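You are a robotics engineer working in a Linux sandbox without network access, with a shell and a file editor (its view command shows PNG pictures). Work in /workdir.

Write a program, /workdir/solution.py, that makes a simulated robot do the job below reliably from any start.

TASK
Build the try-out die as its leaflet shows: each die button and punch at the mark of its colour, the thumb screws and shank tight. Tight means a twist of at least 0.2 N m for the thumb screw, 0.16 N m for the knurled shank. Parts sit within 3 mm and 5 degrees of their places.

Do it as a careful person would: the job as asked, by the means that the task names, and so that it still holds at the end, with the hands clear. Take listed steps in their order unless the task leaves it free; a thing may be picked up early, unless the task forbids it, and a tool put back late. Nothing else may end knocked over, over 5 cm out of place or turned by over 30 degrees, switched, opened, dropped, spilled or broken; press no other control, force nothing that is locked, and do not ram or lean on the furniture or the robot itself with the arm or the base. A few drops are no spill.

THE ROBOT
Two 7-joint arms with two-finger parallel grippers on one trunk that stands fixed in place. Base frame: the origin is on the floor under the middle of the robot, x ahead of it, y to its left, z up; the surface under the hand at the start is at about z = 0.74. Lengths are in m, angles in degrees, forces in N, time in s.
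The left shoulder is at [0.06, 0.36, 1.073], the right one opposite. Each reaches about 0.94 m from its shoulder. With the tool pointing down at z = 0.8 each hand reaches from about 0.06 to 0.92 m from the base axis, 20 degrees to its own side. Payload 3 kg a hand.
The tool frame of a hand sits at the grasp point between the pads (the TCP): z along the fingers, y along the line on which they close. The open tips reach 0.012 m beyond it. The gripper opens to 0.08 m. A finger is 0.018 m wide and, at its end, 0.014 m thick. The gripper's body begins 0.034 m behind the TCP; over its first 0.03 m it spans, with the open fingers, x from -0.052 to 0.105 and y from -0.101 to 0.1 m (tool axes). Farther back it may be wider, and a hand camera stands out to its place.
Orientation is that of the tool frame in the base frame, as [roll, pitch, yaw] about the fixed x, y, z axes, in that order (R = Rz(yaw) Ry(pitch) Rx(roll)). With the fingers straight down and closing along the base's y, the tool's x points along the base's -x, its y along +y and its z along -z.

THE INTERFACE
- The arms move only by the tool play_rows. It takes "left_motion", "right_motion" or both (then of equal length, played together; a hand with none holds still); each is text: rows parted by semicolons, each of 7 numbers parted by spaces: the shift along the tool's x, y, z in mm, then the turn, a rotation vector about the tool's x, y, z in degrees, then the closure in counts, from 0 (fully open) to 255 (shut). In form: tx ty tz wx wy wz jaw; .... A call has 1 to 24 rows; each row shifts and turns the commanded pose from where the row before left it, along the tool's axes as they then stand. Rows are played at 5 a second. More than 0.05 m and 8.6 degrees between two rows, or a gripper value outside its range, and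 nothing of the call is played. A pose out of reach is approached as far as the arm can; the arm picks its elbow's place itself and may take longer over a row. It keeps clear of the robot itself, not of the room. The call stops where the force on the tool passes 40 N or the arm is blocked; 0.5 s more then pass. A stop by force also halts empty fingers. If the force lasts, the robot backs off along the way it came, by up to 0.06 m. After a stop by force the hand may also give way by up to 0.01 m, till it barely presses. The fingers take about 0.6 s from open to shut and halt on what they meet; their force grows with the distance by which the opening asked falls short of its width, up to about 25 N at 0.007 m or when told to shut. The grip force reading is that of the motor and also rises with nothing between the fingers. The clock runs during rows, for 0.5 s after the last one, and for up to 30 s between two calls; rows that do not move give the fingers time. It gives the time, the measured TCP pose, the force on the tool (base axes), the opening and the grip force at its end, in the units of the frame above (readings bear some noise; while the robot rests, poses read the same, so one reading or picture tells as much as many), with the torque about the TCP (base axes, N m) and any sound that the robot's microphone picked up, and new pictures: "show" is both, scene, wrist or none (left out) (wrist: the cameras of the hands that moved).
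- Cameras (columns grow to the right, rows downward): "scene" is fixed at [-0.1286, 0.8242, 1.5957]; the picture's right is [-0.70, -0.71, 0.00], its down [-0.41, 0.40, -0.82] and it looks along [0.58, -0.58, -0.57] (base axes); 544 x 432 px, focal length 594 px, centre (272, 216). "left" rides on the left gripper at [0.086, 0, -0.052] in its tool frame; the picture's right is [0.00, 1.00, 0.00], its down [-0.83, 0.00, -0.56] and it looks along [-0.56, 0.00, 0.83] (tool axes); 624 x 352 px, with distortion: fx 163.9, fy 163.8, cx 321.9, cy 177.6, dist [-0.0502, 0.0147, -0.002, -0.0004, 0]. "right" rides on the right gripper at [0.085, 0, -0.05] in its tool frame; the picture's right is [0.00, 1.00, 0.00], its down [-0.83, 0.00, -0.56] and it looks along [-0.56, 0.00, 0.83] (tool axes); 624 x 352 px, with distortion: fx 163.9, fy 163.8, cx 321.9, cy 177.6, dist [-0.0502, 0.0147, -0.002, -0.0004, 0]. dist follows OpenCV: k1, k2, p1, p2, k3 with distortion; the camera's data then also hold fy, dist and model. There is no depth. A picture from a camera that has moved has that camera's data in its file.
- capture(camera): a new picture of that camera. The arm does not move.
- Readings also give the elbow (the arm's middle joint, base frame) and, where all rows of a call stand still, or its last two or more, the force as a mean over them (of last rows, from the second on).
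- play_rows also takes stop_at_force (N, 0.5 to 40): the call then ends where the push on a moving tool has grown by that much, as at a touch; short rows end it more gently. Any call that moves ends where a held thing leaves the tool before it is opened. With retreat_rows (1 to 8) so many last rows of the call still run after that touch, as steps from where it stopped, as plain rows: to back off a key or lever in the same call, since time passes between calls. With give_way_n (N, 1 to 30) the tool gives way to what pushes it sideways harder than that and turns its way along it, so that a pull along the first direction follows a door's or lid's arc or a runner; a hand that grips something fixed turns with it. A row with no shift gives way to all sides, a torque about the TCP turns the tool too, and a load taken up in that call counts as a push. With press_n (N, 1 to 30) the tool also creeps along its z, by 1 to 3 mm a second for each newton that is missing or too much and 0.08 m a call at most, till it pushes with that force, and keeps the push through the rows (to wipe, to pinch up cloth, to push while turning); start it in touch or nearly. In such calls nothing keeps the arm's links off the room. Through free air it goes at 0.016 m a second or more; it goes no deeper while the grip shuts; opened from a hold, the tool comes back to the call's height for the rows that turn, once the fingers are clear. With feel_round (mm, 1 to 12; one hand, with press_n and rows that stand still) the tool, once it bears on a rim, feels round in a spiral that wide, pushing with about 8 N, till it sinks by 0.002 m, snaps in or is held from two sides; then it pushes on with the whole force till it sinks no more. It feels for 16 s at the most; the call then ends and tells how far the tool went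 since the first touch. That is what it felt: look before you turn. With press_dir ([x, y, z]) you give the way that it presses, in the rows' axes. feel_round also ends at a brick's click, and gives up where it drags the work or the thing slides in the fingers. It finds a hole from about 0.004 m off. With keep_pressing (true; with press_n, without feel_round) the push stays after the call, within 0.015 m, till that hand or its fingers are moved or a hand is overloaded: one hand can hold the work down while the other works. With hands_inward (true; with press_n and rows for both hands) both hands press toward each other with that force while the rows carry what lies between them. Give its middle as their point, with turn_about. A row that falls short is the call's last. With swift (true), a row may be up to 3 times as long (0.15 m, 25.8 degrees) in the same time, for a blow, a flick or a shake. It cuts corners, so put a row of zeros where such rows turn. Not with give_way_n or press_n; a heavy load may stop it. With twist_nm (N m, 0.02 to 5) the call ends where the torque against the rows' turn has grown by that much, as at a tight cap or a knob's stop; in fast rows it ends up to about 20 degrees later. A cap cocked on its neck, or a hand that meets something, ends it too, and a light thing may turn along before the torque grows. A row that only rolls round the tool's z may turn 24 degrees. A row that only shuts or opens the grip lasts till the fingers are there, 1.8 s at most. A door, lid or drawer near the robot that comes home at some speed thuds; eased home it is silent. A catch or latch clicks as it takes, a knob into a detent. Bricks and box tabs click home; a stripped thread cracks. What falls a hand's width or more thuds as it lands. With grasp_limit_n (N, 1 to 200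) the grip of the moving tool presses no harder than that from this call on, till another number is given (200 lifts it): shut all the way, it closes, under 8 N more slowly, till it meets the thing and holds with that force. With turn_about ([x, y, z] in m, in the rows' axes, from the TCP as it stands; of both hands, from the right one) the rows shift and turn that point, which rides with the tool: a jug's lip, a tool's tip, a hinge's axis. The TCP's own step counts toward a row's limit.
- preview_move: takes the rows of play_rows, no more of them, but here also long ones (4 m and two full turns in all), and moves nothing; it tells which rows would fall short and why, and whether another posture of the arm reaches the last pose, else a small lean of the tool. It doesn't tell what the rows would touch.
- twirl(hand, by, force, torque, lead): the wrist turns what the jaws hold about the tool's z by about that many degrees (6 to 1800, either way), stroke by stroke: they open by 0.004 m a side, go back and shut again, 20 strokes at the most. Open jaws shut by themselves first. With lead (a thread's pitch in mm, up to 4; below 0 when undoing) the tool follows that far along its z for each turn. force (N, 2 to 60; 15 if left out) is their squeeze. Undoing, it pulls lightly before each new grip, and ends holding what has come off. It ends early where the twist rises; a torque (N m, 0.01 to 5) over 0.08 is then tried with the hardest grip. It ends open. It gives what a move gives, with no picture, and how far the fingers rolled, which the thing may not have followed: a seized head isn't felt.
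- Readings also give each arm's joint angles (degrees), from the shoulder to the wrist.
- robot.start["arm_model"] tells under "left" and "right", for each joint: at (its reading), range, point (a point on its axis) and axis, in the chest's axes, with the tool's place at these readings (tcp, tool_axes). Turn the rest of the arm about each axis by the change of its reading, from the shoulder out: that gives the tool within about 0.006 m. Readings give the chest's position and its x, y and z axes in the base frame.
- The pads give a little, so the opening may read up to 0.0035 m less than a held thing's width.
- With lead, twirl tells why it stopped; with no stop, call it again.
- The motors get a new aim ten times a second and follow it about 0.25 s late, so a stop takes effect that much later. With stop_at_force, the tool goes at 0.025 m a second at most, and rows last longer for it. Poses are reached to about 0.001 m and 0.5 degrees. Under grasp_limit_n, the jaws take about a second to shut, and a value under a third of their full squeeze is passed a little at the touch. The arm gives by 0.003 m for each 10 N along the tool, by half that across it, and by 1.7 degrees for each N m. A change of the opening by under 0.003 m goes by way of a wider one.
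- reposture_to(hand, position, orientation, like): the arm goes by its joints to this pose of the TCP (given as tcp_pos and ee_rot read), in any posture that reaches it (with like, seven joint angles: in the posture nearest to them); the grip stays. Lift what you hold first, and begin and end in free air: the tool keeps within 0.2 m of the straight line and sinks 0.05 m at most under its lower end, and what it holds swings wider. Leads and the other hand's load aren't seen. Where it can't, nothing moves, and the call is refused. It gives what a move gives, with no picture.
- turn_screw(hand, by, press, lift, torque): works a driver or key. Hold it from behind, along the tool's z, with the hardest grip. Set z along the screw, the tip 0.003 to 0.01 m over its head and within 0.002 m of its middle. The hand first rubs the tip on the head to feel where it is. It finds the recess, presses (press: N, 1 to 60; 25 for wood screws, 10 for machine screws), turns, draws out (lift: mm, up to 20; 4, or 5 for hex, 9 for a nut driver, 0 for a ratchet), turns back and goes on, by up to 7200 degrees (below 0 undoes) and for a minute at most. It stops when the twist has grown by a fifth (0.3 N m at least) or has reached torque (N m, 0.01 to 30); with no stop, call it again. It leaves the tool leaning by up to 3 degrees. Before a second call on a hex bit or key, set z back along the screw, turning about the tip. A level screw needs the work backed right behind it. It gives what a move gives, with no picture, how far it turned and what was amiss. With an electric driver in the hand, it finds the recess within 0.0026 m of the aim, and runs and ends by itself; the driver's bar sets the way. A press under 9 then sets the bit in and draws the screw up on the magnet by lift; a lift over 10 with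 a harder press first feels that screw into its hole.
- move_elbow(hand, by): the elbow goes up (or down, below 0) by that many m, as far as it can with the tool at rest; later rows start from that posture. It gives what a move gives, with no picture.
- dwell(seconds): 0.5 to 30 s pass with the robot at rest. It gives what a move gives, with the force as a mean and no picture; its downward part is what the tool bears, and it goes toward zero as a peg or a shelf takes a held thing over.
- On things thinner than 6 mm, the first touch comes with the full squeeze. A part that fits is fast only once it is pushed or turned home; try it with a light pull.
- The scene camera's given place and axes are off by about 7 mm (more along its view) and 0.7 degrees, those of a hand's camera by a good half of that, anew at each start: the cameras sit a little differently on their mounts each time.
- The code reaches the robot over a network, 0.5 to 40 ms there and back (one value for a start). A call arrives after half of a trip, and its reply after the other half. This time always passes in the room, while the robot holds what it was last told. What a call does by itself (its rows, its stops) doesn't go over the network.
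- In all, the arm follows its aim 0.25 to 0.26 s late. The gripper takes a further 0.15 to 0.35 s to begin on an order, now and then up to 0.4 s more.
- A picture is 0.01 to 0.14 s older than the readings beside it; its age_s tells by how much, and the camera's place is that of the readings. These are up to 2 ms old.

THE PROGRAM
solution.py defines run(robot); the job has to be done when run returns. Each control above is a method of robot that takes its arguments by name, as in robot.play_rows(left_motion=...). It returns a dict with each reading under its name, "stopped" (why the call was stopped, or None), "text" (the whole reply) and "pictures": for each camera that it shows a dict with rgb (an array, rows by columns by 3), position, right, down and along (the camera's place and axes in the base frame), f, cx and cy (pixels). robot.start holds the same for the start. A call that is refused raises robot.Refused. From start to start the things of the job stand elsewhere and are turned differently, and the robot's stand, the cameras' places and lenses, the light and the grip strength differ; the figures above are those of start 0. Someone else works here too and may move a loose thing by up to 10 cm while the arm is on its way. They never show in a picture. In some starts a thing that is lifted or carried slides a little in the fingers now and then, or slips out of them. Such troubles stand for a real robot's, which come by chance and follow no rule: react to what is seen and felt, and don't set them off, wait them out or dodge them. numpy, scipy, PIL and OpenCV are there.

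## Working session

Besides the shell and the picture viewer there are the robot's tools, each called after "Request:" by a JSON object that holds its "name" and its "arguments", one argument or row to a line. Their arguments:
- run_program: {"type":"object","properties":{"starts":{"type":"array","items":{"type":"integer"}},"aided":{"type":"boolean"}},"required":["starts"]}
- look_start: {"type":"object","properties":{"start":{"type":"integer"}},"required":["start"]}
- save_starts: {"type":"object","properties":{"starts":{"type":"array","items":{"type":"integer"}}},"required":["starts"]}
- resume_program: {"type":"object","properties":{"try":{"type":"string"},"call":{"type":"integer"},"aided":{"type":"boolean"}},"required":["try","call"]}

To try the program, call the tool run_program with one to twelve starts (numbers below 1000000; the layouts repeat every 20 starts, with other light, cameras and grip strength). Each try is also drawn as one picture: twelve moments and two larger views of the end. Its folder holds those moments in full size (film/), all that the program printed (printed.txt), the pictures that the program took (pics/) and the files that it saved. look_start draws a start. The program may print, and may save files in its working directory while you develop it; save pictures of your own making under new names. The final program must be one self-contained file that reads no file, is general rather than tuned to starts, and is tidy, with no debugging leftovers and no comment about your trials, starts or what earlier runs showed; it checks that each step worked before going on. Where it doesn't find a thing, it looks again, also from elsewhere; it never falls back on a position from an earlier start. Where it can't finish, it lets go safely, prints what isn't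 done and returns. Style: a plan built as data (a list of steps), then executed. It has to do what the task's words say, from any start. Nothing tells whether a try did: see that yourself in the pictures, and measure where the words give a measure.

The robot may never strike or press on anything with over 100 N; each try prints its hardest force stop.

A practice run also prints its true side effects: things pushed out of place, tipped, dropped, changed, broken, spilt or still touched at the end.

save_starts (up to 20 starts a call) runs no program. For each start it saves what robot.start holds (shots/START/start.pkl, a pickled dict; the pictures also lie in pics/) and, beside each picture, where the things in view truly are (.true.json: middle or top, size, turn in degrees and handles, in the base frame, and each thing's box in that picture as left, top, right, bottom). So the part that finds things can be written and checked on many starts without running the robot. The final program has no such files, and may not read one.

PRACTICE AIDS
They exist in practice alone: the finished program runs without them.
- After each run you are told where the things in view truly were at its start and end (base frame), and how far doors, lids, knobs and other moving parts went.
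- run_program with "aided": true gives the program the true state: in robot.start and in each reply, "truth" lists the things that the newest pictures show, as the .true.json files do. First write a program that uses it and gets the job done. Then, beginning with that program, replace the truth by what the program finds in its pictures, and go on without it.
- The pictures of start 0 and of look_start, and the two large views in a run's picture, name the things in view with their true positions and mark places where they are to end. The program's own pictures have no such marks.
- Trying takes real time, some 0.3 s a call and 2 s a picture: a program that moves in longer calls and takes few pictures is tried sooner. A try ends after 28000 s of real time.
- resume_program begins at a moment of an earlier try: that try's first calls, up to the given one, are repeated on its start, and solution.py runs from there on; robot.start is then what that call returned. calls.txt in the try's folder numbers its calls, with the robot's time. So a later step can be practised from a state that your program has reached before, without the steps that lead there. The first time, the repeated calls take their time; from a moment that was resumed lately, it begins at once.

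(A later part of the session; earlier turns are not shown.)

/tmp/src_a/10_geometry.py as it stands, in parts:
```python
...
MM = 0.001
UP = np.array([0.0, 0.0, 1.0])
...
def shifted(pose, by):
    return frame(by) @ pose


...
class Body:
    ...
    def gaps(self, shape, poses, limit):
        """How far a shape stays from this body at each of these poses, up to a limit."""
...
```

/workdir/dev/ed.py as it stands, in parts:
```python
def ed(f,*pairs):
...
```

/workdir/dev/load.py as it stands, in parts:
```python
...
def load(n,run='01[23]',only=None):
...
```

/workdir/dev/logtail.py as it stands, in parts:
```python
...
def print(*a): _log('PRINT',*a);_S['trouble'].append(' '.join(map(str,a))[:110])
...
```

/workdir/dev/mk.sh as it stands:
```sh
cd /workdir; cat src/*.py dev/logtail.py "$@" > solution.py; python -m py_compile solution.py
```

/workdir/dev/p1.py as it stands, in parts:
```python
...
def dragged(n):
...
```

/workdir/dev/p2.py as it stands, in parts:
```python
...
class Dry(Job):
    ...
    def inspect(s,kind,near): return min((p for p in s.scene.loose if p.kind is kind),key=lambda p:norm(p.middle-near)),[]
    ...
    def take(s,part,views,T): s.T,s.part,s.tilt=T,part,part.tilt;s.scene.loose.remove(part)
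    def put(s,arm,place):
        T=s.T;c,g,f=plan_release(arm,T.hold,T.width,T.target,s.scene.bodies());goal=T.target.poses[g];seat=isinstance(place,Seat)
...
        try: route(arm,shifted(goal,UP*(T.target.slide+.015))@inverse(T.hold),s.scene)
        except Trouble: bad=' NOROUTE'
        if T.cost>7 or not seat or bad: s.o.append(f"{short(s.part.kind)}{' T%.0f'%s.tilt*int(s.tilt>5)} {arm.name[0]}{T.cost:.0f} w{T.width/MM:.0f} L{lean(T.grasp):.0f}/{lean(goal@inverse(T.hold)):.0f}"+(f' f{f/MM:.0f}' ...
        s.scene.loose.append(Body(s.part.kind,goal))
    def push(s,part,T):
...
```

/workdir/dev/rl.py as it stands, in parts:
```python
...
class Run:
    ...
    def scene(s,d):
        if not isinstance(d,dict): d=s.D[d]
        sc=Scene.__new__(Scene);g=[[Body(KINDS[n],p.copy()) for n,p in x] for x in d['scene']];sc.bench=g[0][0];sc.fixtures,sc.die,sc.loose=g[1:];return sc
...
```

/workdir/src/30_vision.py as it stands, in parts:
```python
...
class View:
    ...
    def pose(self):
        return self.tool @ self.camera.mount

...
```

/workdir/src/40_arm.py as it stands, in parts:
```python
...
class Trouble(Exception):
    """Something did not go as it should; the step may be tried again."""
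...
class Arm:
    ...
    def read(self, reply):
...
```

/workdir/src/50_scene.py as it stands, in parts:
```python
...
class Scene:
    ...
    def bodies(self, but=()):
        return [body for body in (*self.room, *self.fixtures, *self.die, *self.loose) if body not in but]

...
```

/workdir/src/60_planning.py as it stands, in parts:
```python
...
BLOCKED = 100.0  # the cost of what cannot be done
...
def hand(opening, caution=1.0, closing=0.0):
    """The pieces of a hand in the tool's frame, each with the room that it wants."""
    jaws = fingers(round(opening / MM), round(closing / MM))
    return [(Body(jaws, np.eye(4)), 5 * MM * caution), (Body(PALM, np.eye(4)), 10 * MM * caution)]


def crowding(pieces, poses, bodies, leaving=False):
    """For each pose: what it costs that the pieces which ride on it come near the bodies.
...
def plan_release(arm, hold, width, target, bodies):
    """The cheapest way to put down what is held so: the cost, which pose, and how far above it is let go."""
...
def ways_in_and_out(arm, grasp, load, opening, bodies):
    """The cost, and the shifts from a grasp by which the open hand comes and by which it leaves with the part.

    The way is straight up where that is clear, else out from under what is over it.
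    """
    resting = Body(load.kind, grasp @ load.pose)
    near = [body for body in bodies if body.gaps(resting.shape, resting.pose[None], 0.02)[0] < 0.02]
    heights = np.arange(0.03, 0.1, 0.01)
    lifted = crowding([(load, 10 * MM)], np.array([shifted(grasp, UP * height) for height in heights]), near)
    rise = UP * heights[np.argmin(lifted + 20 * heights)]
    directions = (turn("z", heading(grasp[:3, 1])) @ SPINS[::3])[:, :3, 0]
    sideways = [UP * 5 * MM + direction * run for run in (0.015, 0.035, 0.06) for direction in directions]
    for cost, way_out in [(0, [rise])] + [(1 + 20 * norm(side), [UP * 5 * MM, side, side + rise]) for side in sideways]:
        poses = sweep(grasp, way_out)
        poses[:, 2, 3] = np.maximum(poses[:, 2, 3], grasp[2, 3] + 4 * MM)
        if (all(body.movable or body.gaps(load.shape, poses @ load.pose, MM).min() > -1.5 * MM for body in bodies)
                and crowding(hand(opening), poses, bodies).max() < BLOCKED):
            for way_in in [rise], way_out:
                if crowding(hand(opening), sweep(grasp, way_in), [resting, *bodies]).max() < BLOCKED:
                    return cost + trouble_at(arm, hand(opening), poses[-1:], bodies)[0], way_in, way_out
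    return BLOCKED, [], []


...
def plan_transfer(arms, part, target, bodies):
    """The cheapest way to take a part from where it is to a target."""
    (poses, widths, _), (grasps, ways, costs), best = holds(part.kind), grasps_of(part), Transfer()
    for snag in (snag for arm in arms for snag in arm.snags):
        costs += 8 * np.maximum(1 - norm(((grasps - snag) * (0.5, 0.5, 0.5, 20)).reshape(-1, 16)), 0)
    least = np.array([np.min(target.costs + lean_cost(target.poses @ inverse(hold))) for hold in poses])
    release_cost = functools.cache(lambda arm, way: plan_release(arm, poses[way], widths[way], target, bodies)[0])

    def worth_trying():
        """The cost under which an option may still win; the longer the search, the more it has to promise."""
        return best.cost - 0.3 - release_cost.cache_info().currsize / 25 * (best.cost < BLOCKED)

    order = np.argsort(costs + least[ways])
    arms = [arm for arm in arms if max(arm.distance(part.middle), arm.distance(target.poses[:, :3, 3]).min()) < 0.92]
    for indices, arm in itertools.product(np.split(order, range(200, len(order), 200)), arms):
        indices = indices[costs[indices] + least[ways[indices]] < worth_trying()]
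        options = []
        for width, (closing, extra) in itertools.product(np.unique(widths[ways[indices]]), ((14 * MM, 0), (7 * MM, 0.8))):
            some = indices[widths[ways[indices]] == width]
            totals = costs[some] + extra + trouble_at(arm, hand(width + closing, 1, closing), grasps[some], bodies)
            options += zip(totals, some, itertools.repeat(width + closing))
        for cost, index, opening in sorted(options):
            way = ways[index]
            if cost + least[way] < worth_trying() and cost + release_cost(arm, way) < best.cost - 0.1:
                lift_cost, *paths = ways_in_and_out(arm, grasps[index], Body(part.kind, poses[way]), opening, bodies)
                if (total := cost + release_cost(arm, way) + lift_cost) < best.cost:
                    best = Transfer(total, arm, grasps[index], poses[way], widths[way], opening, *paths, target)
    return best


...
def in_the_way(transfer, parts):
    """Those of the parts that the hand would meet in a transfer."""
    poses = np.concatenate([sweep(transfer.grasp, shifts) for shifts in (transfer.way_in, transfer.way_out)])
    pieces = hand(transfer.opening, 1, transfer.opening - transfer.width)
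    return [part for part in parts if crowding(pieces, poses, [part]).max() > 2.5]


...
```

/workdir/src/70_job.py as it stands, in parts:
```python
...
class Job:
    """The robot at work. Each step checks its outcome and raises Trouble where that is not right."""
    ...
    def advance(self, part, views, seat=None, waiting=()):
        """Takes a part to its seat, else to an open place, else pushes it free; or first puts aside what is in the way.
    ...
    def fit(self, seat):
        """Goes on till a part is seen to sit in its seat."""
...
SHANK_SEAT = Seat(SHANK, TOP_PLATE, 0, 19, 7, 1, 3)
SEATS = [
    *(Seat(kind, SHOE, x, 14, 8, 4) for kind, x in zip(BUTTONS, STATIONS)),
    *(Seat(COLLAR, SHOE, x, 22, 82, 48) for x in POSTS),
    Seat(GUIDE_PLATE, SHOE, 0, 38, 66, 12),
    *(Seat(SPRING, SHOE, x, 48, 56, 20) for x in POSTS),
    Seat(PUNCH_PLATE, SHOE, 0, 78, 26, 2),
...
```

```bash
cd /workdir && cat src/10_geometry.py; head -c 1500 src/90_network.py; cat dev/train.py dev/lg.sh dev/ed.py
```

```text
import base64
import collections
import contextlib
import dataclasses
import functools
import itertools
import zlib

import cv2
import numpy as np
from scipy import ndimage
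from scipy.spatial.transform import Rotation

MM = 0.001
UP = np.array([0.0, 0.0, 1.0])


# ------------------------------------------------------------------ geometry

def frame(position=(0, 0, 0), axes=None):
    """A pose as a 4 x 4 matrix."""
    pose = np.eye(4)
    pose[:3, 3] = position
    if axes is not None:
        pose[:3, :3] = axes
    return pose


def turn(axis, degrees):
    """A pose that only turns, about "x", "y" or "z"."""
    i, j = {"x": (1, 2), "y": (2, 0), "z": (0, 1)}[axis]
    cos, sin = np.cos(np.radians(degrees)), np.sin(np.radians(degrees))
    pose = np.eye(4)
    pose[i, i], pose[i, j], pose[j, i], pose[j, j] = cos, -sin, sin, cos
    return pose


def inverse(pose):
    return np.linalg.inv(pose)


def apply(pose, points):
    """The points as the pose carries them; with a stack of poses, one set of points for each."""
    shift = pose[:3, 3] if pose.ndim == 2 else pose[:, None, :3, 3]
    return np.asarray(points) @ np.swapaxes(pose[..., :3, :3], -1, -2) + shift


def shifted(pose, by):
    return frame(by) @ pose


def nudged(pose, step):
    """The pose shifted by step[:3] and turned in place by step[3:], both in base axes."""
    return frame(pose[:3, 3] + step[:3], cv2.Rodrigues(np.asarray(step[3:], float))[0] @ pose[:3, :3])


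def step_between(start, end):
    """The step for which nudged(start, step) is end."""
    rotation = Rotation.from_matrix(end[:3, :3] @ start[:3, :3].T)
    return np.r_[end[:3, 3] - start[:3, 3], rotation.as_rotvec()]


def mismatch(a, b):
    """How far apart two poses are, in metres; a degree counts as a millimetre."""
    step = step_between(a, b)
    return max(norm(step[:3]), np.degrees(norm(step[3:])) * MM)


def along_lines(knots, metres, degrees):
    """Poses on the straight lines from knot to knot, at most so far apart, and closer at both ends."""
    steps = [step_between(a, b) for a, b in zip(knots, knots[1:])]
    marks = np.cumsum([0] + [max(norm(step[:3]) / metres, np.degrees(norm(step[3:])) / degrees, 1e-6) for step in steps])
    strides = np.ones(int(np.ceil(marks[-1])))
    if len(strides) > 1:
        strides = np.r_[0.4, strides[1:], 0.6, 0.2]
    stops = np.interp(np.cumsum(strides) / strides.sum() * marks[-1], marks, range(len(knots)))[:-1]
    return np.array([nudged(knots[int(at)], steps[int(at)] * (at % 1)) for at in stops] + [knots[-1]])


def norm(vectors):
    return np.sqrt(np.sum(np.square(vectors), axis=-1))


def unit(vectors):
    return vectors / np.maximum(norm(vectors), 1e-12)[..., None]


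def heading(vector):
    return np.degrees(np.arctan2(vector[1], vector[0]))


def angle_between(a, b):
    return np.degrees(np.arccos(np.clip(unit(a) @ unit(b), -1, 1)))


def wrapped(degrees, period=360):
    return (degrees + period / 2) % period - period / 2


def spread(low, high, spacing):
    """The middles of the equal pieces, each about `spacing` long, into which a span is cut."""
    count = max(1, round((high - low) / spacing))
    return low + (np.arange(count) + 0.5) / count * (high - low)


def lattice(xs, ys, zs):
    return np.stack(np.meshgrid(xs, ys, zs, indexing="ij"), -1)


def line_samples(a, b, spacing):
    """Points inside a segment, each with its direction."""
    along = np.subtract(b, a)
    return [(*(a + unit(along) * run), *unit(along)) for run in spread(0, norm(along), spacing)]


def circle_samples(x, y, z, radius):
    """Points on a level circle, each with its tangent."""
    a = np.arange(20) * np.pi / 10
    return np.c_[x + radius * np.cos(a), y + radius * np.sin(a), z + 0 * a, -np.sin(a), np.cos(a), 0 * a]


def box_distance(gaps):
    """The signed distance of a point that is this far outside each of a few crossed slabs."""
    return np.sqrt(sum(np.maximum(gap, 0) ** 2 for gap in gaps)) + np.minimum(functools.reduce(np.maximum, gaps), 0)


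class Shape:
    """A rigid body of boxes and upright cylinders, with upright holes and flat marks. Given in mm.

    boxes and marks: (x0, x1, y0, y1, z0, z1); rounds and holes: (x, y, z0, z1, radius).
    """

    def __init__(self, boxes=(), rounds=(), holes=(), marks=(), spacing=3.0):
        self.boxes, self.marks = np.reshape(boxes, (-1, 3, 2)) * MM, np.reshape(marks, (-1, 3, 2)) * MM
        self.rounds, self.holes = np.reshape(rounds, (-1, 5)) * MM, np.reshape(holes, (-1, 5)) * MM
        self.spacing = spacing * MM
        edges = [circle_samples(x, y, z, r) for x, y, z0, z1, r in (*self.rounds, *self.holes) for z in (z0, z1)]
        for box in (*self.boxes, *self.marks):
            for a, b in itertools.combinations(sorted(set(itertools.product(*box))), 2):
                if np.count_nonzero(np.subtract(a, b)) == 1:
                    edges.append(line_samples(a, b, self.spacing))
        self.edges = np.vstack(edges)
        corners = [corner for box in self.boxes for corner in itertools.product(*box)]
        self.hull = np.vstack([self.edges[:, :3], np.reshape(corners, (-1, 3))])
        self.low, self.high = self.hull.min(0), self.hull.max(0)
        self.middle, self.size = (self.low + self.high) / 2, self.high - self.low
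        self.reach = norm(self.hull - self.middle).max()

    def skin(self):
        """Points spread evenly over the outside, the normal at each, and whether it lies over a bore."""
        samples = []
        for box, axis, side in itertools.product(self.boxes, range(3), range(2)):
            spans = [[box[k, side]] if k == axis else spread(*box[k], self.spacing) for k in range(3)]
            samples += [(*point, *np.eye(3)[axis] * (2 * side - 1)) for point in itertools.product(*spans)]
        for x, y, z0, z1, radius in self.rounds:
            rings = [(radius, z, 1, 0) for z in spread(z0, z1, self.spacing)]
            rings += [(r, z, 0, up) for r in spread(0, radius, self.spacing) for z, up in ((z0, -1), (z1, 1))]
            samples += [(x + r * np.cos(a), y + r * np.sin(a), z, out * np.cos(a), out * np.sin(a), up)
                        for r, z, out, up in rings for a in spread(0, 2 * np.pi, self.spacing / r) + z / MM]
        points, normals = np.hsplit(np.array(samples), 2)
        outside = self.distance(points + normals * MM / 10) > 0
        return points[outside], normals[outside], self.distance(points[outside]) > MM / 10

    def hit(self, eye, rays, grow=0.0):
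        """At which multiple of each ray from the eye the body is first met (inf: never). Holes count as filled."""
        rays = np.ascontiguousarray(rays.T) + 1e-12

        def slab(axis, low, high):
            a, b = (low - grow - eye[axis]) / rays[axis], (high + grow - eye[axis]) / rays[axis]
            return np.minimum(a, b), np.maximum(a, b)

        def tube(x, y, radius):
            off, flat = eye[:2] - (x, y), rays[0] ** 2 + rays[1] ** 2
            nearest = -(off @ rays[:2]) / flat
            half = np.sqrt(np.maximum(nearest ** 2 - (off @ off - (radius + grow) ** 2) / flat, 0))
            return nearest - half, nearest + half

        first = np.full(rays.shape[1], np.inf)
        for spans in itertools.chain(([slab(axis, *box[axis]) for axis in range(3)] for box in self.boxes),
                                     ([tube(x, y, r), slab(2, z0, z1)] for x, y, z0, z1, r in self.rounds)):
            enter = functools.reduce(np.maximum, [span[0] for span in spans])
            leave = functools.reduce(np.minimum, [span[1] for span in spans])
            first = np.where((enter < leave) & (leave > 0), np.minimum(first, enter), first)
        return first

    def distance(self, points, limit=np.inf):
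        """The distance of each point from the body, below 0 inside, up to a limit."""
        points = np.ascontiguousarray(np.moveaxis(points, -1, 0))
        low, high = points.reshape(3, -1).min(1) - limit, points.reshape(3, -1).max(1) + limit

        def from_rounds(rounds):
            for x, y, z0, z1, r in rounds:
                if low[0] < x + r and x - r < high[0] and low[1] < y + r and y - r < high[1] and low[2] < z1:
                    yield box_distance([np.hypot(points[0] - x, points[1] - y) - r,
                                        np.maximum(z0 - points[2], points[2] - z1)])

        boxes = [box_distance([np.maximum(a - along, along - b) for along, (a, b) in zip(points, box)])
                 for box in self.boxes[np.all((self.boxes[..., 1] > low) & (self.boxes[..., 0] < high), 1)]]
        nearest = functools.reduce(np.minimum, [*boxes, *from_rounds(self.rounds)], np.full(points.shape[1:], limit))
        for hole in from_rounds(self.holes + np.array([0, 0, -MM, 3 * MM, 0])):
            nearest = np.maximum(nearest, -hole)
        return nearest

    def outline(self, eye):
        """The edge points, with tangents, that an eye at this place can see."""
        samples = [self.edges]
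        for x, y, z0, z1, radius in self.rounds:
            off = eye[:2] - (x, y)
            if norm(off) > 1.5 * radius:
                for side in (-1, 1):
                    a = np.arctan2(off[1], off[0]) + side * np.arccos(radius / norm(off))
                    foot = (x + radius * np.cos(a), y + radius * np.sin(a))
                    samples.append(line_samples((*foot, z0), (*foot, z1), self.spacing))
        samples = np.vstack(samples)
        return samples[self.hit(eye, samples[:, :3] - eye, -0.05 * MM) > 1]


class Body:
    """A kind of thing at a pose in the base frame."""

    def __init__(self, kind, pose, movable=False):
        self.kind, self.shape, self.pose = kind, kind.shape, pose
        self.movable = movable  # plans may count on its being put aside first

    @property
    def middle(self):
        return apply(self.pose, self.shape.middle)

    @property
    def sight(self):
        """The point to look at."""
        return self.middle + UP * max(self.hull[:, 2].max() - self.middle[2] - 4 * MM, 0)

    @property
    def hull(self):
        return apply(self.pose, self.shape.hull)

    @property
    def tilt(self):
        return angle_between(self.pose[:3, 2], UP)

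    def hit(self, eye, rays, grow=0.0):
        """How far each ray of length 1 runs from the eye to the body (inf: it misses)."""
        first = np.full(len(rays), np.inf, np.float32)
        to_middle = (self.middle - eye).astype(rays.dtype)
        near = to_middle @ to_middle - (rays @ to_middle) ** 2 < (self.shape.reach + 2 * grow) ** 2
        if near.any():
            first[near] = self.shape.hit(apply(inverse(self.pose), eye), rays[near] @ self.pose[:3, :3], grow)
        return first

    def distance(self, points, limit=np.inf):
        return self.shape.distance(apply(inverse(self.pose), points), limit)

    def gaps(self, shape, poses, limit):
        """How far a shape stays from this body at each of these poses, up to a limit."""
        to_here = inverse(self.pose) @ poses
        to_there, gaps = inverse(to_here), np.full(len(poses), limit)
        middles = apply(to_here, [shape.middle])[:, 0]
        near = self.shape.distance(middles) < shape.reach + limit
        near &= shape.distance(apply(to_there, [self.shape.middle])[:, 0]) < self.shape.reach + limit
        if near.any():
            close = np.all((self.shape.hull > middles[near].min(0) - shape.reach - limit)
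                           & (self.shape.hull < middles[near].max(0) + shape.reach + limit), 1)
            if close.any():
                gaps[near] = shape.distance(apply(to_there[near], self.shape.hull[close]), limit).min(1)
            back = self.shape.distance(apply(to_here[near], shape.hull), limit).min(1)
            gaps[near] = np.minimum(gaps[near], back)
        return gaps

    def outline(self, eye):
        samples = self.shape.outline(apply(inverse(self.pose), eye))
        return apply(self.pose, samples[:, :3]), samples[:, 3:] @ self.pose[:3, :3].T


def move_together(bodies, pose):
    """Gives the first body that pose; the others ride along with it."""
    motion = pose @ inverse(bodies[0].pose)
    for body in bodies:
        body.pose = motion @ body.pose


# ------------------------------------------------------------------ the weights of network(), packed

NETWORK = """
eNokuVev41q7pceccxCVpRVqraraX+jkANvwlX3Rf9a+Nmyjj3H6i3tXWFk5B4oiKYpZTNPapyFI4IRuqDnHO8YzRPxQ/xQ3STO4HDK+ifkORh+21eIlq5JB
dNZOpbEn0rxsqQ1RtLaRKViHgvAa0MHFSjFTUVOpAlm56MxF/prCvJuVZhB2ylHRKGouNh2jF2RiOkxMCTYWwUQbbguS58GnON5GtCkzzgl4LSBUSFmkPA8z
ka1/GXdZu4RdlRGiBOhEQV0ObylcTnOfT4m6I1wSQYKbTLPaJ0HztIvQkwbbQYWGuYQiOBwDIa+npf6HESSWJWI3XN2a63fRp0/QZocU1NI+ViTJXOi0rDN2
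G2vyJQWwfHtGdoDKUr8CGIr0AgTOEIyRM+0x3LEeSHbK6t77jtXd+z079ISw5roORIu+y0Iw1jtShFpIQrKnpjE6PxMgPsc3VOl1Mz9HXQ7UIqHemJEeXR7Z
w8Ple8UcbgbSx50aKonrVAJ/cjgIK/oeBrGnpiaNpdUFntsEnEWXr1Jx7LjnjDHlDYTV71ZzVigu1t3ydvXWuDX/9MguagIwzont16U9LKKIxCyIsNvtqpQt
zl14usQN2mQE1vF+SSPM33M5hzLg9pVQUfgk2I/mu1zf/FLqiz9rlVxkltdmVhkPsZRkFmGd/9xoTOSDB09nWIP3qFs9OD2eLmW5EFa1Iy9rMXJSqxg6d8VR
GJ6UoTD7T3xEnXYhhZCwS1GI14RI0j5IYv2D3l+wdcw6KVT8SUNTOA9hzlHWTYsX6Ea5l2PoQCjt3DnEzpJe/UfGz/NdJoMLbbJalUiqwM3tCK+/MgGCnarY
BGj+76SK3IMzwgPmyCdI/GWG8SqZm8kdtIZJszfVrf9RItDU9i4iZYcYykcCjKV5cCN3B1ya0eujiHIQ8bUOZ1xWgGIrreUAzz+VUKRh5EBoaGgS+dmIt/4T
jya44xMcyGxMYnxep/GtwzPdN4olkHNWBgIP/VHGsD2oEBBQe9/sf3lqsz4JR18T1YJQFQbdwn/3S2ZP4yjNE4Tq501qz1V3XBhd7tFZXNiXtCqO/AKSyj6c
XRKYkk95/+EnywslCP9oiSvQ6Hv3/xHxdimk2hUIDPxssEl1F8+586e+yNJ1Ye565i6vsavakg6YPwRXdSUM6Vkt5bVPBzQsfaZyRy4oyFUTbGBj5FGVMJom
FP50acNntLyn3dT/Wm3LLM99tLT5QSXBelkWPia0DkT98nLH8jHQv5Ib80apebVfCnrncZyvcmEdP3fpS/jgHsHpoYPK5T1nX07ADNpXyXwghXzr4yAqWOOs
Ndnhlug4YfintTFBu/31H/577iQQVIviisM9NewKOHQTD+zN56import numpy as np,cv2,glob,sys,time,pickle,os
from scipy.linalg.blas import sgemm
cv2.setNumThreads(0)
def acc(a,b,c): sgemm(1.,b.T,a.T,1.,c.T,overwrite_c=1)
class Net:
    def __init__(s,C,share):
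        r=np.random.default_rng(0);s.down=[1,2,3,3,3] if share else [1,2,3,7,8];s.up=[6,5,4,4] if share else [6,5,4,9]
        s.W=[(r.normal(size=(9,12 if i==0 else C,C))*np.sqrt((2 if i not in(4,5,6,9) else 1)/(9*(12 if i==0 else C)))).astype('f') for i in range(7 if share else 10)]+[(r.normal(size=(C,13))*.1).astype('f')]
        s.b=[np.zeros(w.shape[-1],'f') for w in s.W]
    def conv(s,x,i):
        N,H,W,C=x.shape;p=np.zeros((N,H+2,W+2,C),'f');p[:,1:-1,1:-1]=x;p=p.reshape(-1,C);w=s.W[i];O=w.shape[-1];m=len(p)-2*(W+3)
        y=np.empty((len(p),O),'f');y[:]=s.b[i];off=[a*(W+2)+b for a in range(3) for b in range(3)]
        for a in range(0,m,4096):
            e=min(m,a+4096)
            for k,o in enumerate(off): acc(p[o+a:o+e],w[k],y[a:e])
        y=np.maximum(y.reshape(N,H+2,W+2,O)[:,:H,:W],0)
        def back(g):
            G=np.zeros((N,H+2,W+2,O),'f');np.multiply(g,y>0,out=G[:,:H,:W]);G=G.reshape(-1,O);s.gb[i]+=np.ones(len(G),'f')@G;d=np.zeros_like(p);wt=np.ascontiguousarray(w.transpose(0,2,1))
            for a in range(0,m,4096):
                e=min(m,a+4096)
                for k,o in enumerate(off):
                    s.gW[i][k]+=p[o+a:o+e].T@G[a:e]
                    if i: acc(G[a:e],wt[k],d[o+a:o+e])
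            return d.reshape(N,H+2,W+2,C)[:,1:-1,1:-1]
        return y,back
    def level(s,x,l):
        a,b1=s.conv(x,s.down[l])
        if l==4: return a,b1
        c,b2=s.level(pool(a)*.25,l+1);y,b3=s.conv(a+up(c),s.up[l])
        def back(g):
            g=b3(g);return b1(g+up(b2(pool(g))*.25))
        return y,back
    def __call__(s,x):
        a,b1=s.conv(x,0);h,b2=s.level(a,0);hf=h.reshape(-1,h.shape[-1])
        def back(g):
            s.gW=[np.zeros_like(w) for w in s.W];s.gb=[np.zeros_like(w) for w in s.b]
            s.gW[-1]+=(g@hf).T;s.gb[-1]+=g.sum(1);b1(b2((g.T@s.W[-1].T).reshape(h.shape)))
        return s.W[-1].T@hf.T+s.b[-1][:,None],back
def pool(a): a=a[:,::2]+a[:,1::2];return a[:,:,::2]+a[:,:,1::2]
def up(a): return a.repeat(2,2).repeat(2,1)
MIX=np.array([[1/3,4,0],[1/3,-4,-4],[1/3,0,4]],'f')
def feats(rgb):
    x=np.log((rgb+10)/100).astype('f')@MIX;return np.concatenate([x[:,i::2,j::2] for i in(0,1) for j in(0,1)],-1)
PW=np.array([0,0,0,.15,.25,.3,.1,.8,.5,2,2])
def hard(c): return (c==9)&(cv2.dilate((c==5).astype('uint8'),np.ones((5,5)))>0)
class Stream:
    def __init__(s,files,r,size=2500):
        s.F,s.r,s.pool=files,r,[]
        while len(s.pool)<size: s.more()
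    def more(s):
        r=s.r;a=cv2.imread(s.F[r.integers(len(s.F))],-1);c=a[::2,::2,3]&15;p=PW*np.bincount(c.ravel(),minlength=16)[:11]**.5;p[0]=25
        for j in r.choice(11,int(np.clip(p.sum()/14,3,12)),p=p/p.sum()):
            y,x=divmod(r.choice(np.flatnonzero(c==j)),312) if j else (r.uniform(0,130),r.uniform(0,312));s.pool.append((a,2*x,2*y))
        h=np.flatnonzero(hard(c))
        for _ in range(2*(len(h)>25)): y,x=divmod(r.choice(h),312);s.pool.append((a,2*x,2*y))
    def batch(s,n,Z=128):
        r=s.r;X=[];Y=[];size=len(s.pool)
        for _ in range(n):
            a,x,y=s.pool.pop(r.integers(len(s.pool)));z=int(Z*np.exp(r.uniform(-.3,.25))) if r.random()<.3 else Z
            x=int(np.clip(x+r.uniform(-45,45)-z/2,0,624-z));y=int(np.clip(y+r.uniform(-45,45)-z/2,0,352-z));a=a[y:y+z,x:x+z];im=a[...,:3].astype('f')/.8;l=np.ascontiguousarray(a[...,3])
            if z!=Z: im=np.maximum(cv2.resize(im,(Z,Z),interpolation=cv2.INTER_CUBIC),0);l=cv2.resize(l,(Z,Z),interpolation=cv2.INTER_NEAREST_EXACT)
            if r.random()<.3: im=cv2.GaussianBlur(im,(0,0),r.uniform(.3,1))
            m=(im@np.full((3,1),1/3,'f'));im=np.maximum(m+(im-m)*np.float32(np.exp(r.normal()*.08)),0)
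            im=120*cv2.pow(im/120,float(np.exp(r.normal()*.06)))*np.exp(r.normal()*.15+r.normal(size=3)*.012).astype('f')
            if r.random()<.3: im=np.maximum(im+r.standard_normal(im.shape,'f')*np.float32(r.uniform(0,2.5)),0)
            if r.random()<.5: im,l=im[:,::-1],l[:,::-1]
            if r.random()<.4: q=r.integers(4);im,l=np.rot90(im,q),np.rot90(l,q)
            X.append(im);Y.append(l)
        while len(s.pool)<size: s.more()
        s.pool=s.pool[:size+12] if len(s.pool)<2600 else s.pool[:2500]
        return feats(np.array(X)),quarters(np.array(Y))
def quarters(Y): return np.array([Y[:,i::2,j::2].ravel() for i in(0,1) for j in(0,1)])
CW=np.array([.5,1,1,1,1,1,1,2.5,2,3.5,3.5,0,0,0,0,0],'f')
def loss(z,Y):
    p=np.exp(z[:11]-z[:11].max(0));p/=p.sum(0);i=np.arange(Y.shape[1]);C=Y&15;W=CW[C]/4;g=np.zeros_like(z);g[:11]=p*W.sum(0);L=0
    for y,c,w in zip(Y,np.minimum(C,10),W):
        g[c,i]-=w;m=np.flatnonzero((c>=7)&(w>0));g[11:,m]+=.4*(1/(1+np.exp(-np.clip(z[11:,m],-20,20)))-np.array([y[m]&16>0,y[m]&32>0]))
    return -4*(w*np.log(p[c,i]+1e-9)).mean(),g/len(i)
def evaluate(net,F):
    M=np.zeros(16*11)
    for f in F:
        a=cv2.imread(f,-1)[None,:,8:-8];z=net(feats(a[...,:3].astype('f')/.8))[0][:11].argmax(0);Y=quarters(a[...,3])&15;ok=(Y==Y[0]).all(0);M+=np.bincount(Y[0,ok].astype(int)*11+z[ok],minlength=176)
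    M=M.reshape(16,11)[:11];return 'rec '+' '.join('%.0f'%v for v in 100*np.diag(M)/(M.sum(1)+1))+' prec '+' '.join('%.0f'%v for v in 100*np.diag(M)/(M.sum(0)+1))
if __name__=='__main__':
    name,C,share,secs,lr=sys.argv[1],int(sys.argv[2]),int(sys.argv[3]),float(sys.argv[4]),float(sys.argv[5]);net=Net(C,share)
    if len(sys.argv)>6: net.W,net.b=pickle.load(open(sys.argv[6],'rb'))
    F=sorted(glob.glob('/workdir/data/img/*.png'));V=F[5::len(F)//60];r=np.random.default_rng(int(time.time()));F=[f for f in F if f not in V]
    H=[f for f in F if '/r' in f[14:] and hard(cv2.imread(f,-1)[::2,::2,3]&15).sum()>40];print(len(F),len(H),flush=True)
    T=Stream(F+H*4+[f for f in F if os.environ.get('MORE','@') in f]*3,r)
    P=net.W+net.b;m=[0*p for p in P];v=[0*p for p in P];t0=time.process_time();it=0;Ls=[];nxt=.2
    while (u:=(time.process_time()-t0)/secs)<1:
        x,y=T.batch(6);z,back=net(x);L,g=loss(z,y);back(g);it+=1;Ls.append(L);a=lr*min(1,it/200)*min(1,(1.003-u)*1.3);G=net.gW+net.gb
        k=min(1,1/np.sqrt(sum(float((g*g).sum()) for g in G)))
        for p,g,mm,vv in zip(P,G,m,v):
            g=g*np.float32(k);mm+=.1*(g-mm);vv+=.005*(g*g-vv);p-=np.float32(a)*(mm/(np.sqrt(vv/np.float32(1-.995**it))+1e-8)+.02*p*(p.ndim>1))
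            if it%50==0: mm[np.abs(mm)<1e-15]=0;vv[vv<1e-25]=0
        if u>nxt: nxt+=.2;print(it,'%.3f'%np.mean(Ls[-500:]),evaluate(net,V),flush=True);pickle.dump((net.W,net.b),open(f'/workdir/data/{name}.net','wb'))
    print(it,'%.3f'%np.mean(Ls[-500:]),evaluate(net,V));pickle.dump((net.W,net.b),open(f'/workdir/data/{name}.net','wb'))
# usage: lg.sh run start from to [q]   (q: hide motion lines)
f=/workdir/runs/$1_start$2/log.txt
sed -e 's/\(left\|right\) joints allow[^]]*\]//; s/stops so far: [0-9]*, the hardest at [0-9]* N//; s/!! *$//; s/the force on the tool//; s/(the readings.*//; s/; the commanded.*//; s/  */ /g; s/\. / /g; s/ ([0-9].[0-9]s)$//' $f | awk -v a=$3 -v b=$4 '$1>=a && $1<=b' | grep -v 'lock_on.*0\.[5-9]\|holds False\|missing \[\]' | { if [ -n "$5" ]; then grep -v ' view [0-9]' | grep -v 'play_[^!]*$\|move_\|find_die\|confirm_\|let_go$\|put$'; else cat; fi; } | cut -c1-170
def ed(f,*pairs):
    import glob
    f=glob.glob(f'/workdir/src/{f}*')[0] if '/' not in f else f;s=open(f).read()
    for a,b in zip(pairs[::2],pairs[1::2]):
        if isinstance(a,tuple):
            i=s.index(a[0]);j=s.index(a[1],i+1) if a[1] else len(s);s=s[:i]+b+s[j:]
        else:
            assert a in s,a;s=s.replace(a,b)
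    open(f,'w').write(s)
```

```bash
cd /workdir && export OMP_NUM_THREADS=1 && PYTHONPATH=dev python - <<'E'
from ed import ed
ed('70', ("        for (plan, aim), bodies in itertools.product(((plan_best", "        raise Trouble(f\"the {part.kind.name} can neither"),
'''        for plan, aim, bodies in (plan_best, goals, scene.bodies(but=[part])), (plan_best, goals, tidied), (plan_push, scene, tidied):
            transfer = plan(self.arms, part, aim, bodies)
            if transfer.cost >= BLOCKED:
                continue
            for other in in_the_way(transfer, others) if bodies is tidied else []:
                return self.advance(*self.inspect(other.kind, other.middle), waiting=(part, *waiting))
            if not transfer.target:
                return self.push(part, transfer)
            if bodies is not tidied:
                self.take(part, views, transfer)
                return self.put(transfer.arm, seat if seat and transfer.target is goals[0][1] else transfer.target)
''')
E
cat > dev/extra.py <<'E'


# ---- dev only: cut-off
class _Cut(Exception): pass
_rec=Job.recover
def _r(s):
    T=[x.split(':')[0] for x in _S['trouble'] if 'slipped' not in x]
    if (len(T)>2 and T[-1]==T[-2]==T[-3]) or _S['t']>2900: raise _Cut()
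    _rec(s)
Job.recover=_r
_ins=Job.inspect
def _n(s,*a):
    if _S['t']>3000: raise _Cut()
    return _ins(s,*a)
Job.inspect=_n
E
sh dev/mk.sh dev/extra.py; cat dev/p2.py | head -60; tail -3 runs/017_start22/log.txt; tail -3 runs/017_start28/log.txt
```

```text
# kinematic dry run of the plan; N or N:seed (one part dropped at random)
exec(open('/workdir/dev/p1.py').read().split("\nif __name__")[0])
recognise=lambda rgb:(None,None)
Scene.find_die=lambda *a:None
Scene.went_down=lambda *a:True
class Dry(Job):
    def __init__(s,arms,S): s.arms,s.scene,s.fitted,s.o=arms,S,{},[]
    def inspect(s,kind,near): return min((p for p in s.scene.loose if p.kind is kind),key=lambda p:norm(p.middle-near)),[]
    def look_at(s,*a): return []
    def take(s,part,views,T): s.T,s.part,s.tilt=T,part,part.tilt;s.scene.loose.remove(part)
    def put(s,arm,place):
        T=s.T;c,g,f=plan_release(arm,T.hold,T.width,T.target,s.scene.bodies());goal=T.target.poses[g];seat=isinstance(place,Seat)
        arm.pose=shifted(T.grasp,T.way_out[-1]);arm.joints=arm.linkage.solve([arm.pose])[0][0];arm.width=T.width;arm.opening=0;arm.load=Body(s.part.kind,T.hold);bad=''
        try: route(arm,shifted(goal,UP*(T.target.slide+.015))@inverse(T.hold),s.scene)
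        except Trouble: bad=' NOROUTE'
        if T.cost>7 or not seat or bad: s.o.append(f"{short(s.part.kind)}{' T%.0f'%s.tilt*int(s.tilt>5)} {arm.name[0]}{T.cost:.0f} w{T.width/MM:.0f} L{lean(T.grasp):.0f}/{lean(goal@inverse(T.hold)):.0f}"+(f' f{f/MM:.0f}' if seat else f' >{(goal[:3,3]/MM).round().astype(int)} T{angle_between(goal[:3,2],UP):.0f}')+bad)
        s.scene.loose.append(Body(s.part.kind,goal))
    def push(s,part,T):
        st,sh=T.grasp,T.way_out[0];s.o.append(f'PUSH {short(part.kind)} {(sh[:2]/MM).round()} L{lean(st):.0f}');part.pose=shifted(part.pose,sh-unit(sh)*.004)
if __name__=='__main__':
 for n in map(int,sys.argv[1:]):
    arms,S,o=dragged(n);J=Dry(arms,S);T0=time.process_time()
    for seat in SEATS+[SHANK_SEAT]:
        try: J.fit(seat)
        except Trouble as e:
            J.o.append('FAIL '+str(e));pickle.dump([[(b.kind.name,b.pose) for b in g] for g in (S.die,S.loose)],open(f'/tmp/fail{n}.pkl','wb'));p=J.inspect(seat.kind,seat.pose(S)[:3,3])[0];S.loose.remove(p);S.die.append(Body(seat.kind,seat.pose(S)))
    print(n,len(o),(S.die[0].pose[:2,3]/MM).round(),'%.0fs'%(time.process_time()-T0),' | '.join(J.o),flush=True)
2177.0  . play_ r 15 [ 360.6 -395.6 1075.1] F [-0.5, -0.9, -0.2] w 79.7 [ 23. -51. -26. 158. -22.  72.  13.]
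2178.2  . move_ r 1 by=0.02339372801122197 [ 360.7 -395.4 1075.1] F [0.0, -0.2, -0.5] w 79.7
2178.2  PRINT The die is built.
3073.8  . play_ r 18 [ 357.2 -393.2 1071.1] F [0.1, 0.0, 1.0] w 79.8 [ 14. -50. -19. 159. -15.  70.   8.]
3074.6  . play_ r 1 stop_=10 [ 360.8 -396.  1071.3] F [-0.8, -0.4, -0.3] w 79.8
3074.6  PRINT The die is built.
```

```bash
cd /workdir && export OMP_NUM_THREADS=1 && sed -i 's/>2900/>3500/; s/>3000/>3600/' dev/extra.py && sh dev/mk.sh dev/extra.py && cat dev/par.sh && (timeout 500 python dev/p2.py 13 16 17 11 > /tmp/a.txt 2>&1 & timeout 500 python dev/p2.py 1 3 5 10 6 > /tmp/b.txt 2>&1; wait; cat /tmp/a.txt /tmp/b.txt)
```

```text
# par.sh script: all 20 layouts on two CPUs
export OMP_NUM_THREADS=1; cd /workdir
s=$1; shift; L=${*:-0 1 2 3 4 5 6 7 8 9 10 11 12 13 14 15 16 17 18 19}
echo $L | tr ' ' '\n' | xargs -P2 -I{} sh -c "python dev/$s {} > /tmp/par_{}.txt 2>&1"
for n in $L; do cut -c1-800 /tmp/par_$n.txt; done
13 2 [628.  -6.] 47s bdb T89 l13 w16 L1/90 >[730 353 805] T0 | sdb T90 l14 w16 L0/90 >[730 353 805] T0 | sp l10 w15 L0/0 >[730 278 754] T0
16 2 [628. -54.] 27s gp T86 l22 w15 L10/80 >[730 328 754] T0
17 1 [ 588. -115.] 40s bp l10 w15 L0/0 >[730 328 754] T0 | ts T73 l8 w25 L8/70 f0
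11 3 [ 591. -103.] 27s gp T86 l16 w15 L8/90 f8
```

```bash
cd /workdir && export OMP_NUM_THREADS=1 && cat /tmp/b.txt; cat dev/p1.py | head -50; timeout 100 python -X faulthandler -c "
import faulthandler,sys;faulthandler.dump_traceback_later(60);sys.argv=['x','1'];exec(open('dev/p2.py').read())" 2>&1 | tail -20
```

```text
exec(open('/workdir/dev/t9.py').read().split("if __name__")[0])
def lean(p): return angle_between(p[:3,2],-UP)
def short(k): return ''.join(w[0] for w in k.name.split())+('l' if 'plate' in k.name else '')
def dragged(n):
    arms,views,S,G=scene_of(n,'none');S.loose=G;arms=list(arms.values());shoe=S.die[0];o=[]
    if n==11: next(g for g in G if g.kind is SHANK).pose=frame((.681,.114,.752))
    for k in range(3):
        d=plan_drag(arms,S)
        if not d: break
        post,sh=d
        for _ in range(10):
            lever,top=shoe.pose[:3,:3]@post,apply(shoe.pose,post);shoe.pose=frame(top+sh/10)@turn('z',np.degrees(np.cross(lever,sh/10)[2]/(lever@lever+SHOE_DRAG_RADIUS**2)))@frame(-top)@shoe.pose
        o.append((sh[:2]/MM).round())
    return arms,S,o
if __name__=='__main__':
 for n in map(int,sys.argv[1:]):
    arms,S,o=dragged(n);shoe=S.die[0];T0=time.time();head=' '.join(map(str,[n,*o,pr(shoe.pose)]));o=[]
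    for seat in SEATS+[SHANK_SEAT]:
        part=min((p for p in S.loose if p.kind is seat.kind),key=lambda p:norm(p.middle-seat.pose(S)[:3,3]));t0=time.time();B=S.bodies(but=[part]);T=plan_transfer(arms,part,seat.target(S),B)
        def desc(T):
            if T.cost>=BLOCKED: return 'X'
            c,g,f=plan_release(T.arm,T.hold,T.width,T.target,B);return f"{T.arm.name[0]}{T.cost:.0f}({c:.0f}) L{lean(T.grasp):.0f}/{lean(T.target.poses[g]@inverse(T.hold)):.0f} f{f/MM:.0f}"+(' side' if len(T.way_out)>1 else '')
        s=short(seat.kind)+(' T%.0f'%part.tilt if part.tilt>5 else '')+' '+desc(T)
        if T.cost>12:
            for tg in resting_places(part,S): s+=' > '+desc(plan_transfer(arms,part,tg,B))
        if T.cost>5.5 or time.time()-t0>8: o.append(s+' %.0fs'%(time.time()-t0))
        S.loose.remove(part);part.pose=seat.pose(S);S.die.append(part)
    print(head,'%.0fs'%(time.time()-T0),' | '.join(o),flush=True)
Timeout (0:01:00)!
Thread 0x00007feca6344780 (most recent call first):
  File "/workdir/src/10_geometry.py", line 199 in distance
  File "/workdir/src/10_geometry.py", line 260 in gaps
  File "/workdir/src/60_planning.py", line 215 in <genexpr>
  File "/workdir/src/60_planning.py", line 215 in ways_in_and_out
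  File "/workdir/src/60_planning.py", line 272 in plan_transfer
  File "/workdir/src/60_planning.py", line 283 in plan_best
  File "/workdir/src/70_job.py", line 249 in advance
  File "/workdir/src/70_job.py", line 300 in fit
  File "<string>", line 24 in <module>
  File "<string>", line 2 in <module>
```

```bash
cd /workdir && export OMP_NUM_THREADS=1 && cat > /tmp/q.py <<'E'
exec(open('/workdir/dev/p2.py').read().split("\nif __name__")[0])
_w=ways_in_and_out;cnt=[0]
def ways_in_and_out(arm,grasp,load,opening,bodies):
    r=_w(arm,grasp,load,opening,bodies)
    if r[0]>=BLOCKED:
        cnt[0]+=1
        rest=grasp@load.pose
        print(load.kind.name,pr(rest),pr(grasp),r[0],[(b.kind.name,pr(b.pose),round(b.gaps(load.shape,shifted(rest,UP*.004)[None],.01)[0]/MM,1)) for b in bodies if b.gaps(load.shape,rest[None],.01)[0]<.01])
        if cnt[0]>3: sys.exit()
    return r
arms,S,o=dragged(1);J=Dry(arms,S)
for seat in SEATS+[SHANK_SEAT]: J.fit(seat)
E
timeout 100 python /tmp/q.py
```

```text
knurled shank [654.9 208.1 751.8] y-90.0 t0.0 [654.9 208.1 785.8] y-90.0 t180.0 100.0 [('parts tray', '[654.9 238.2 740. ] y0.0 t0.0', np.float64(-2.1))]
knurled shank [654.9 208.1 751.8] y-90.0 t0.0 [654.9 208.1 788.8] y-90.0 t180.0 100.0 [('parts tray', '[654.9 238.2 740. ] y0.0 t0.0', np.float64(-2.1))]
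knurled shank [654.9 208.1 751.8] y-75.0 t0.0 [654.9 208.1 785.8] y-75.0 t180.0 100.0 [('parts tray', '[654.9 238.2 740. ] y0.0 t0.0', np.float64(-2.1))]
knurled shank [654.9 208.1 751.8] y-75.0 t0.0 [654.9 208.1 788.8] y-75.0 t180.0 100.0 [('parts tray', '[654.9 238.2 740. ] y0.0 t0.0', np.float64(-2.1))]
```

```bash
cd /workdir && export OMP_NUM_THREADS=1 && PYTHONPATH=dev python - <<'E'
from ed import ed
ed('60', '''    near = [body for body in bodies if body.gaps(resting.shape, resting.pose[None], 0.02)[0] < 0.02]
''','''    gaps = {body: body.gaps(resting.shape, resting.pose[None], 0.02)[0] for body in bodies}
    near = [body for body in bodies if gaps[body] < 0.02]
''','''        if (all(body.movable or body.gaps(load.shape, poses @ load.pose, MM).min() > -1.5 * MM for body in bodies)
                and crowding(hand(opening), poses, bodies).max() < BLOCKED):
''','''        if (all(body.movable or body.gaps(load.shape, poses @ load.pose, MM).min() > min(gaps[body], 0) - 1.5 * MM
                for body in bodies) and crowding(hand(opening), poses, bodies).max() < BLOCKED):
''','''    release_cost = functools.cache(lambda arm, way: plan_release(arm, poses[way], widths[way], target, bodies)[0])
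''','''    release_cost = functools.cache(lambda arm, way: plan_release(arm, poses[way], widths[way], target, bodies)[0])
    lifts_tried = 0
''','''        return best.cost - 0.3 - release_cost.cache_info().currsize / 25 * (best.cost < BLOCKED)
''','''        effort = release_cost.cache_info().currsize / 25 * (best.cost < BLOCKED) + (lifts_tried / 30) ** 3
        return best.cost - 0.3 - effort
''','''                lift_cost, *paths =''','''                lifts_tried += 1
                lift_cost, *paths =''')
E
sh dev/mk.sh dev/extra.py; (timeout 300 python dev/p2.py 1 3 18 > /tmp/a.txt 2>&1 & timeout 300 python dev/p2.py 5 10 6 > /tmp/b.txt 2>&1; wait; cat /tmp/a.txt /tmp/b.txt)
```

```text
1 1 [627. -93.] 35s PUSH bc [58. 54.] L0
3 0 [ 276. -598.] 60s bdb r5 w16 L10/10 f4 NOROUTE | bc r7 w24 L0/0 f42 | ts T90 r11 w25 L15/90 f0
18 1 [626.  17.] 48s PUSH gp [  1. -19.] L22 | PUSH gp [  1. -19.] L22 | gp T86 l25 w59 L23/0 >[569 539 747] T90 | gp T90 l8 w15 L30/60 f8 | sp T86 l8 w15 L26/60 f8
5 1 [ 606. -117.] 26s 
10 2 [ 603. -175.] 28s bc l10 w24 L20/20 f42
6 3 [639. -63.] 37s gdb T90 r9 w16 L20/70 f4 | sdb T90 l13 w16 L0/90 >[618 498 740] T0 | sp l10 w15 L0/0 >[730 228 754] T0 | gp T87 l26 w59 L15/0 >[549 419 747] T90
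```

```bash
cd /workdir && export OMP_NUM_THREADS=1 && (MORE=r17 nohup nice -n 10 python dev/train.py f 24 1 2400 0.0012 data/e.net > /tmp/train_f.txt 2>&1 &) ; ls data/img | sed 's/_[0-9]*\.png//' | sort | uniq -c | tail -15
```

```text
      1 s9-031.png
      1 s9-032.png
      1 s9-033.png
      1 s9-034.png
      1 s9-035.png
      1 s9-036.png
      1 s9-037.png
      1 s9-038.png
      1 s9-039.png
      1 s9-040.png
      1 s9-041.png
      1 s9-042.png
      1 s9-043.png
      1 s9-044.png
      1 s9-045.png
```

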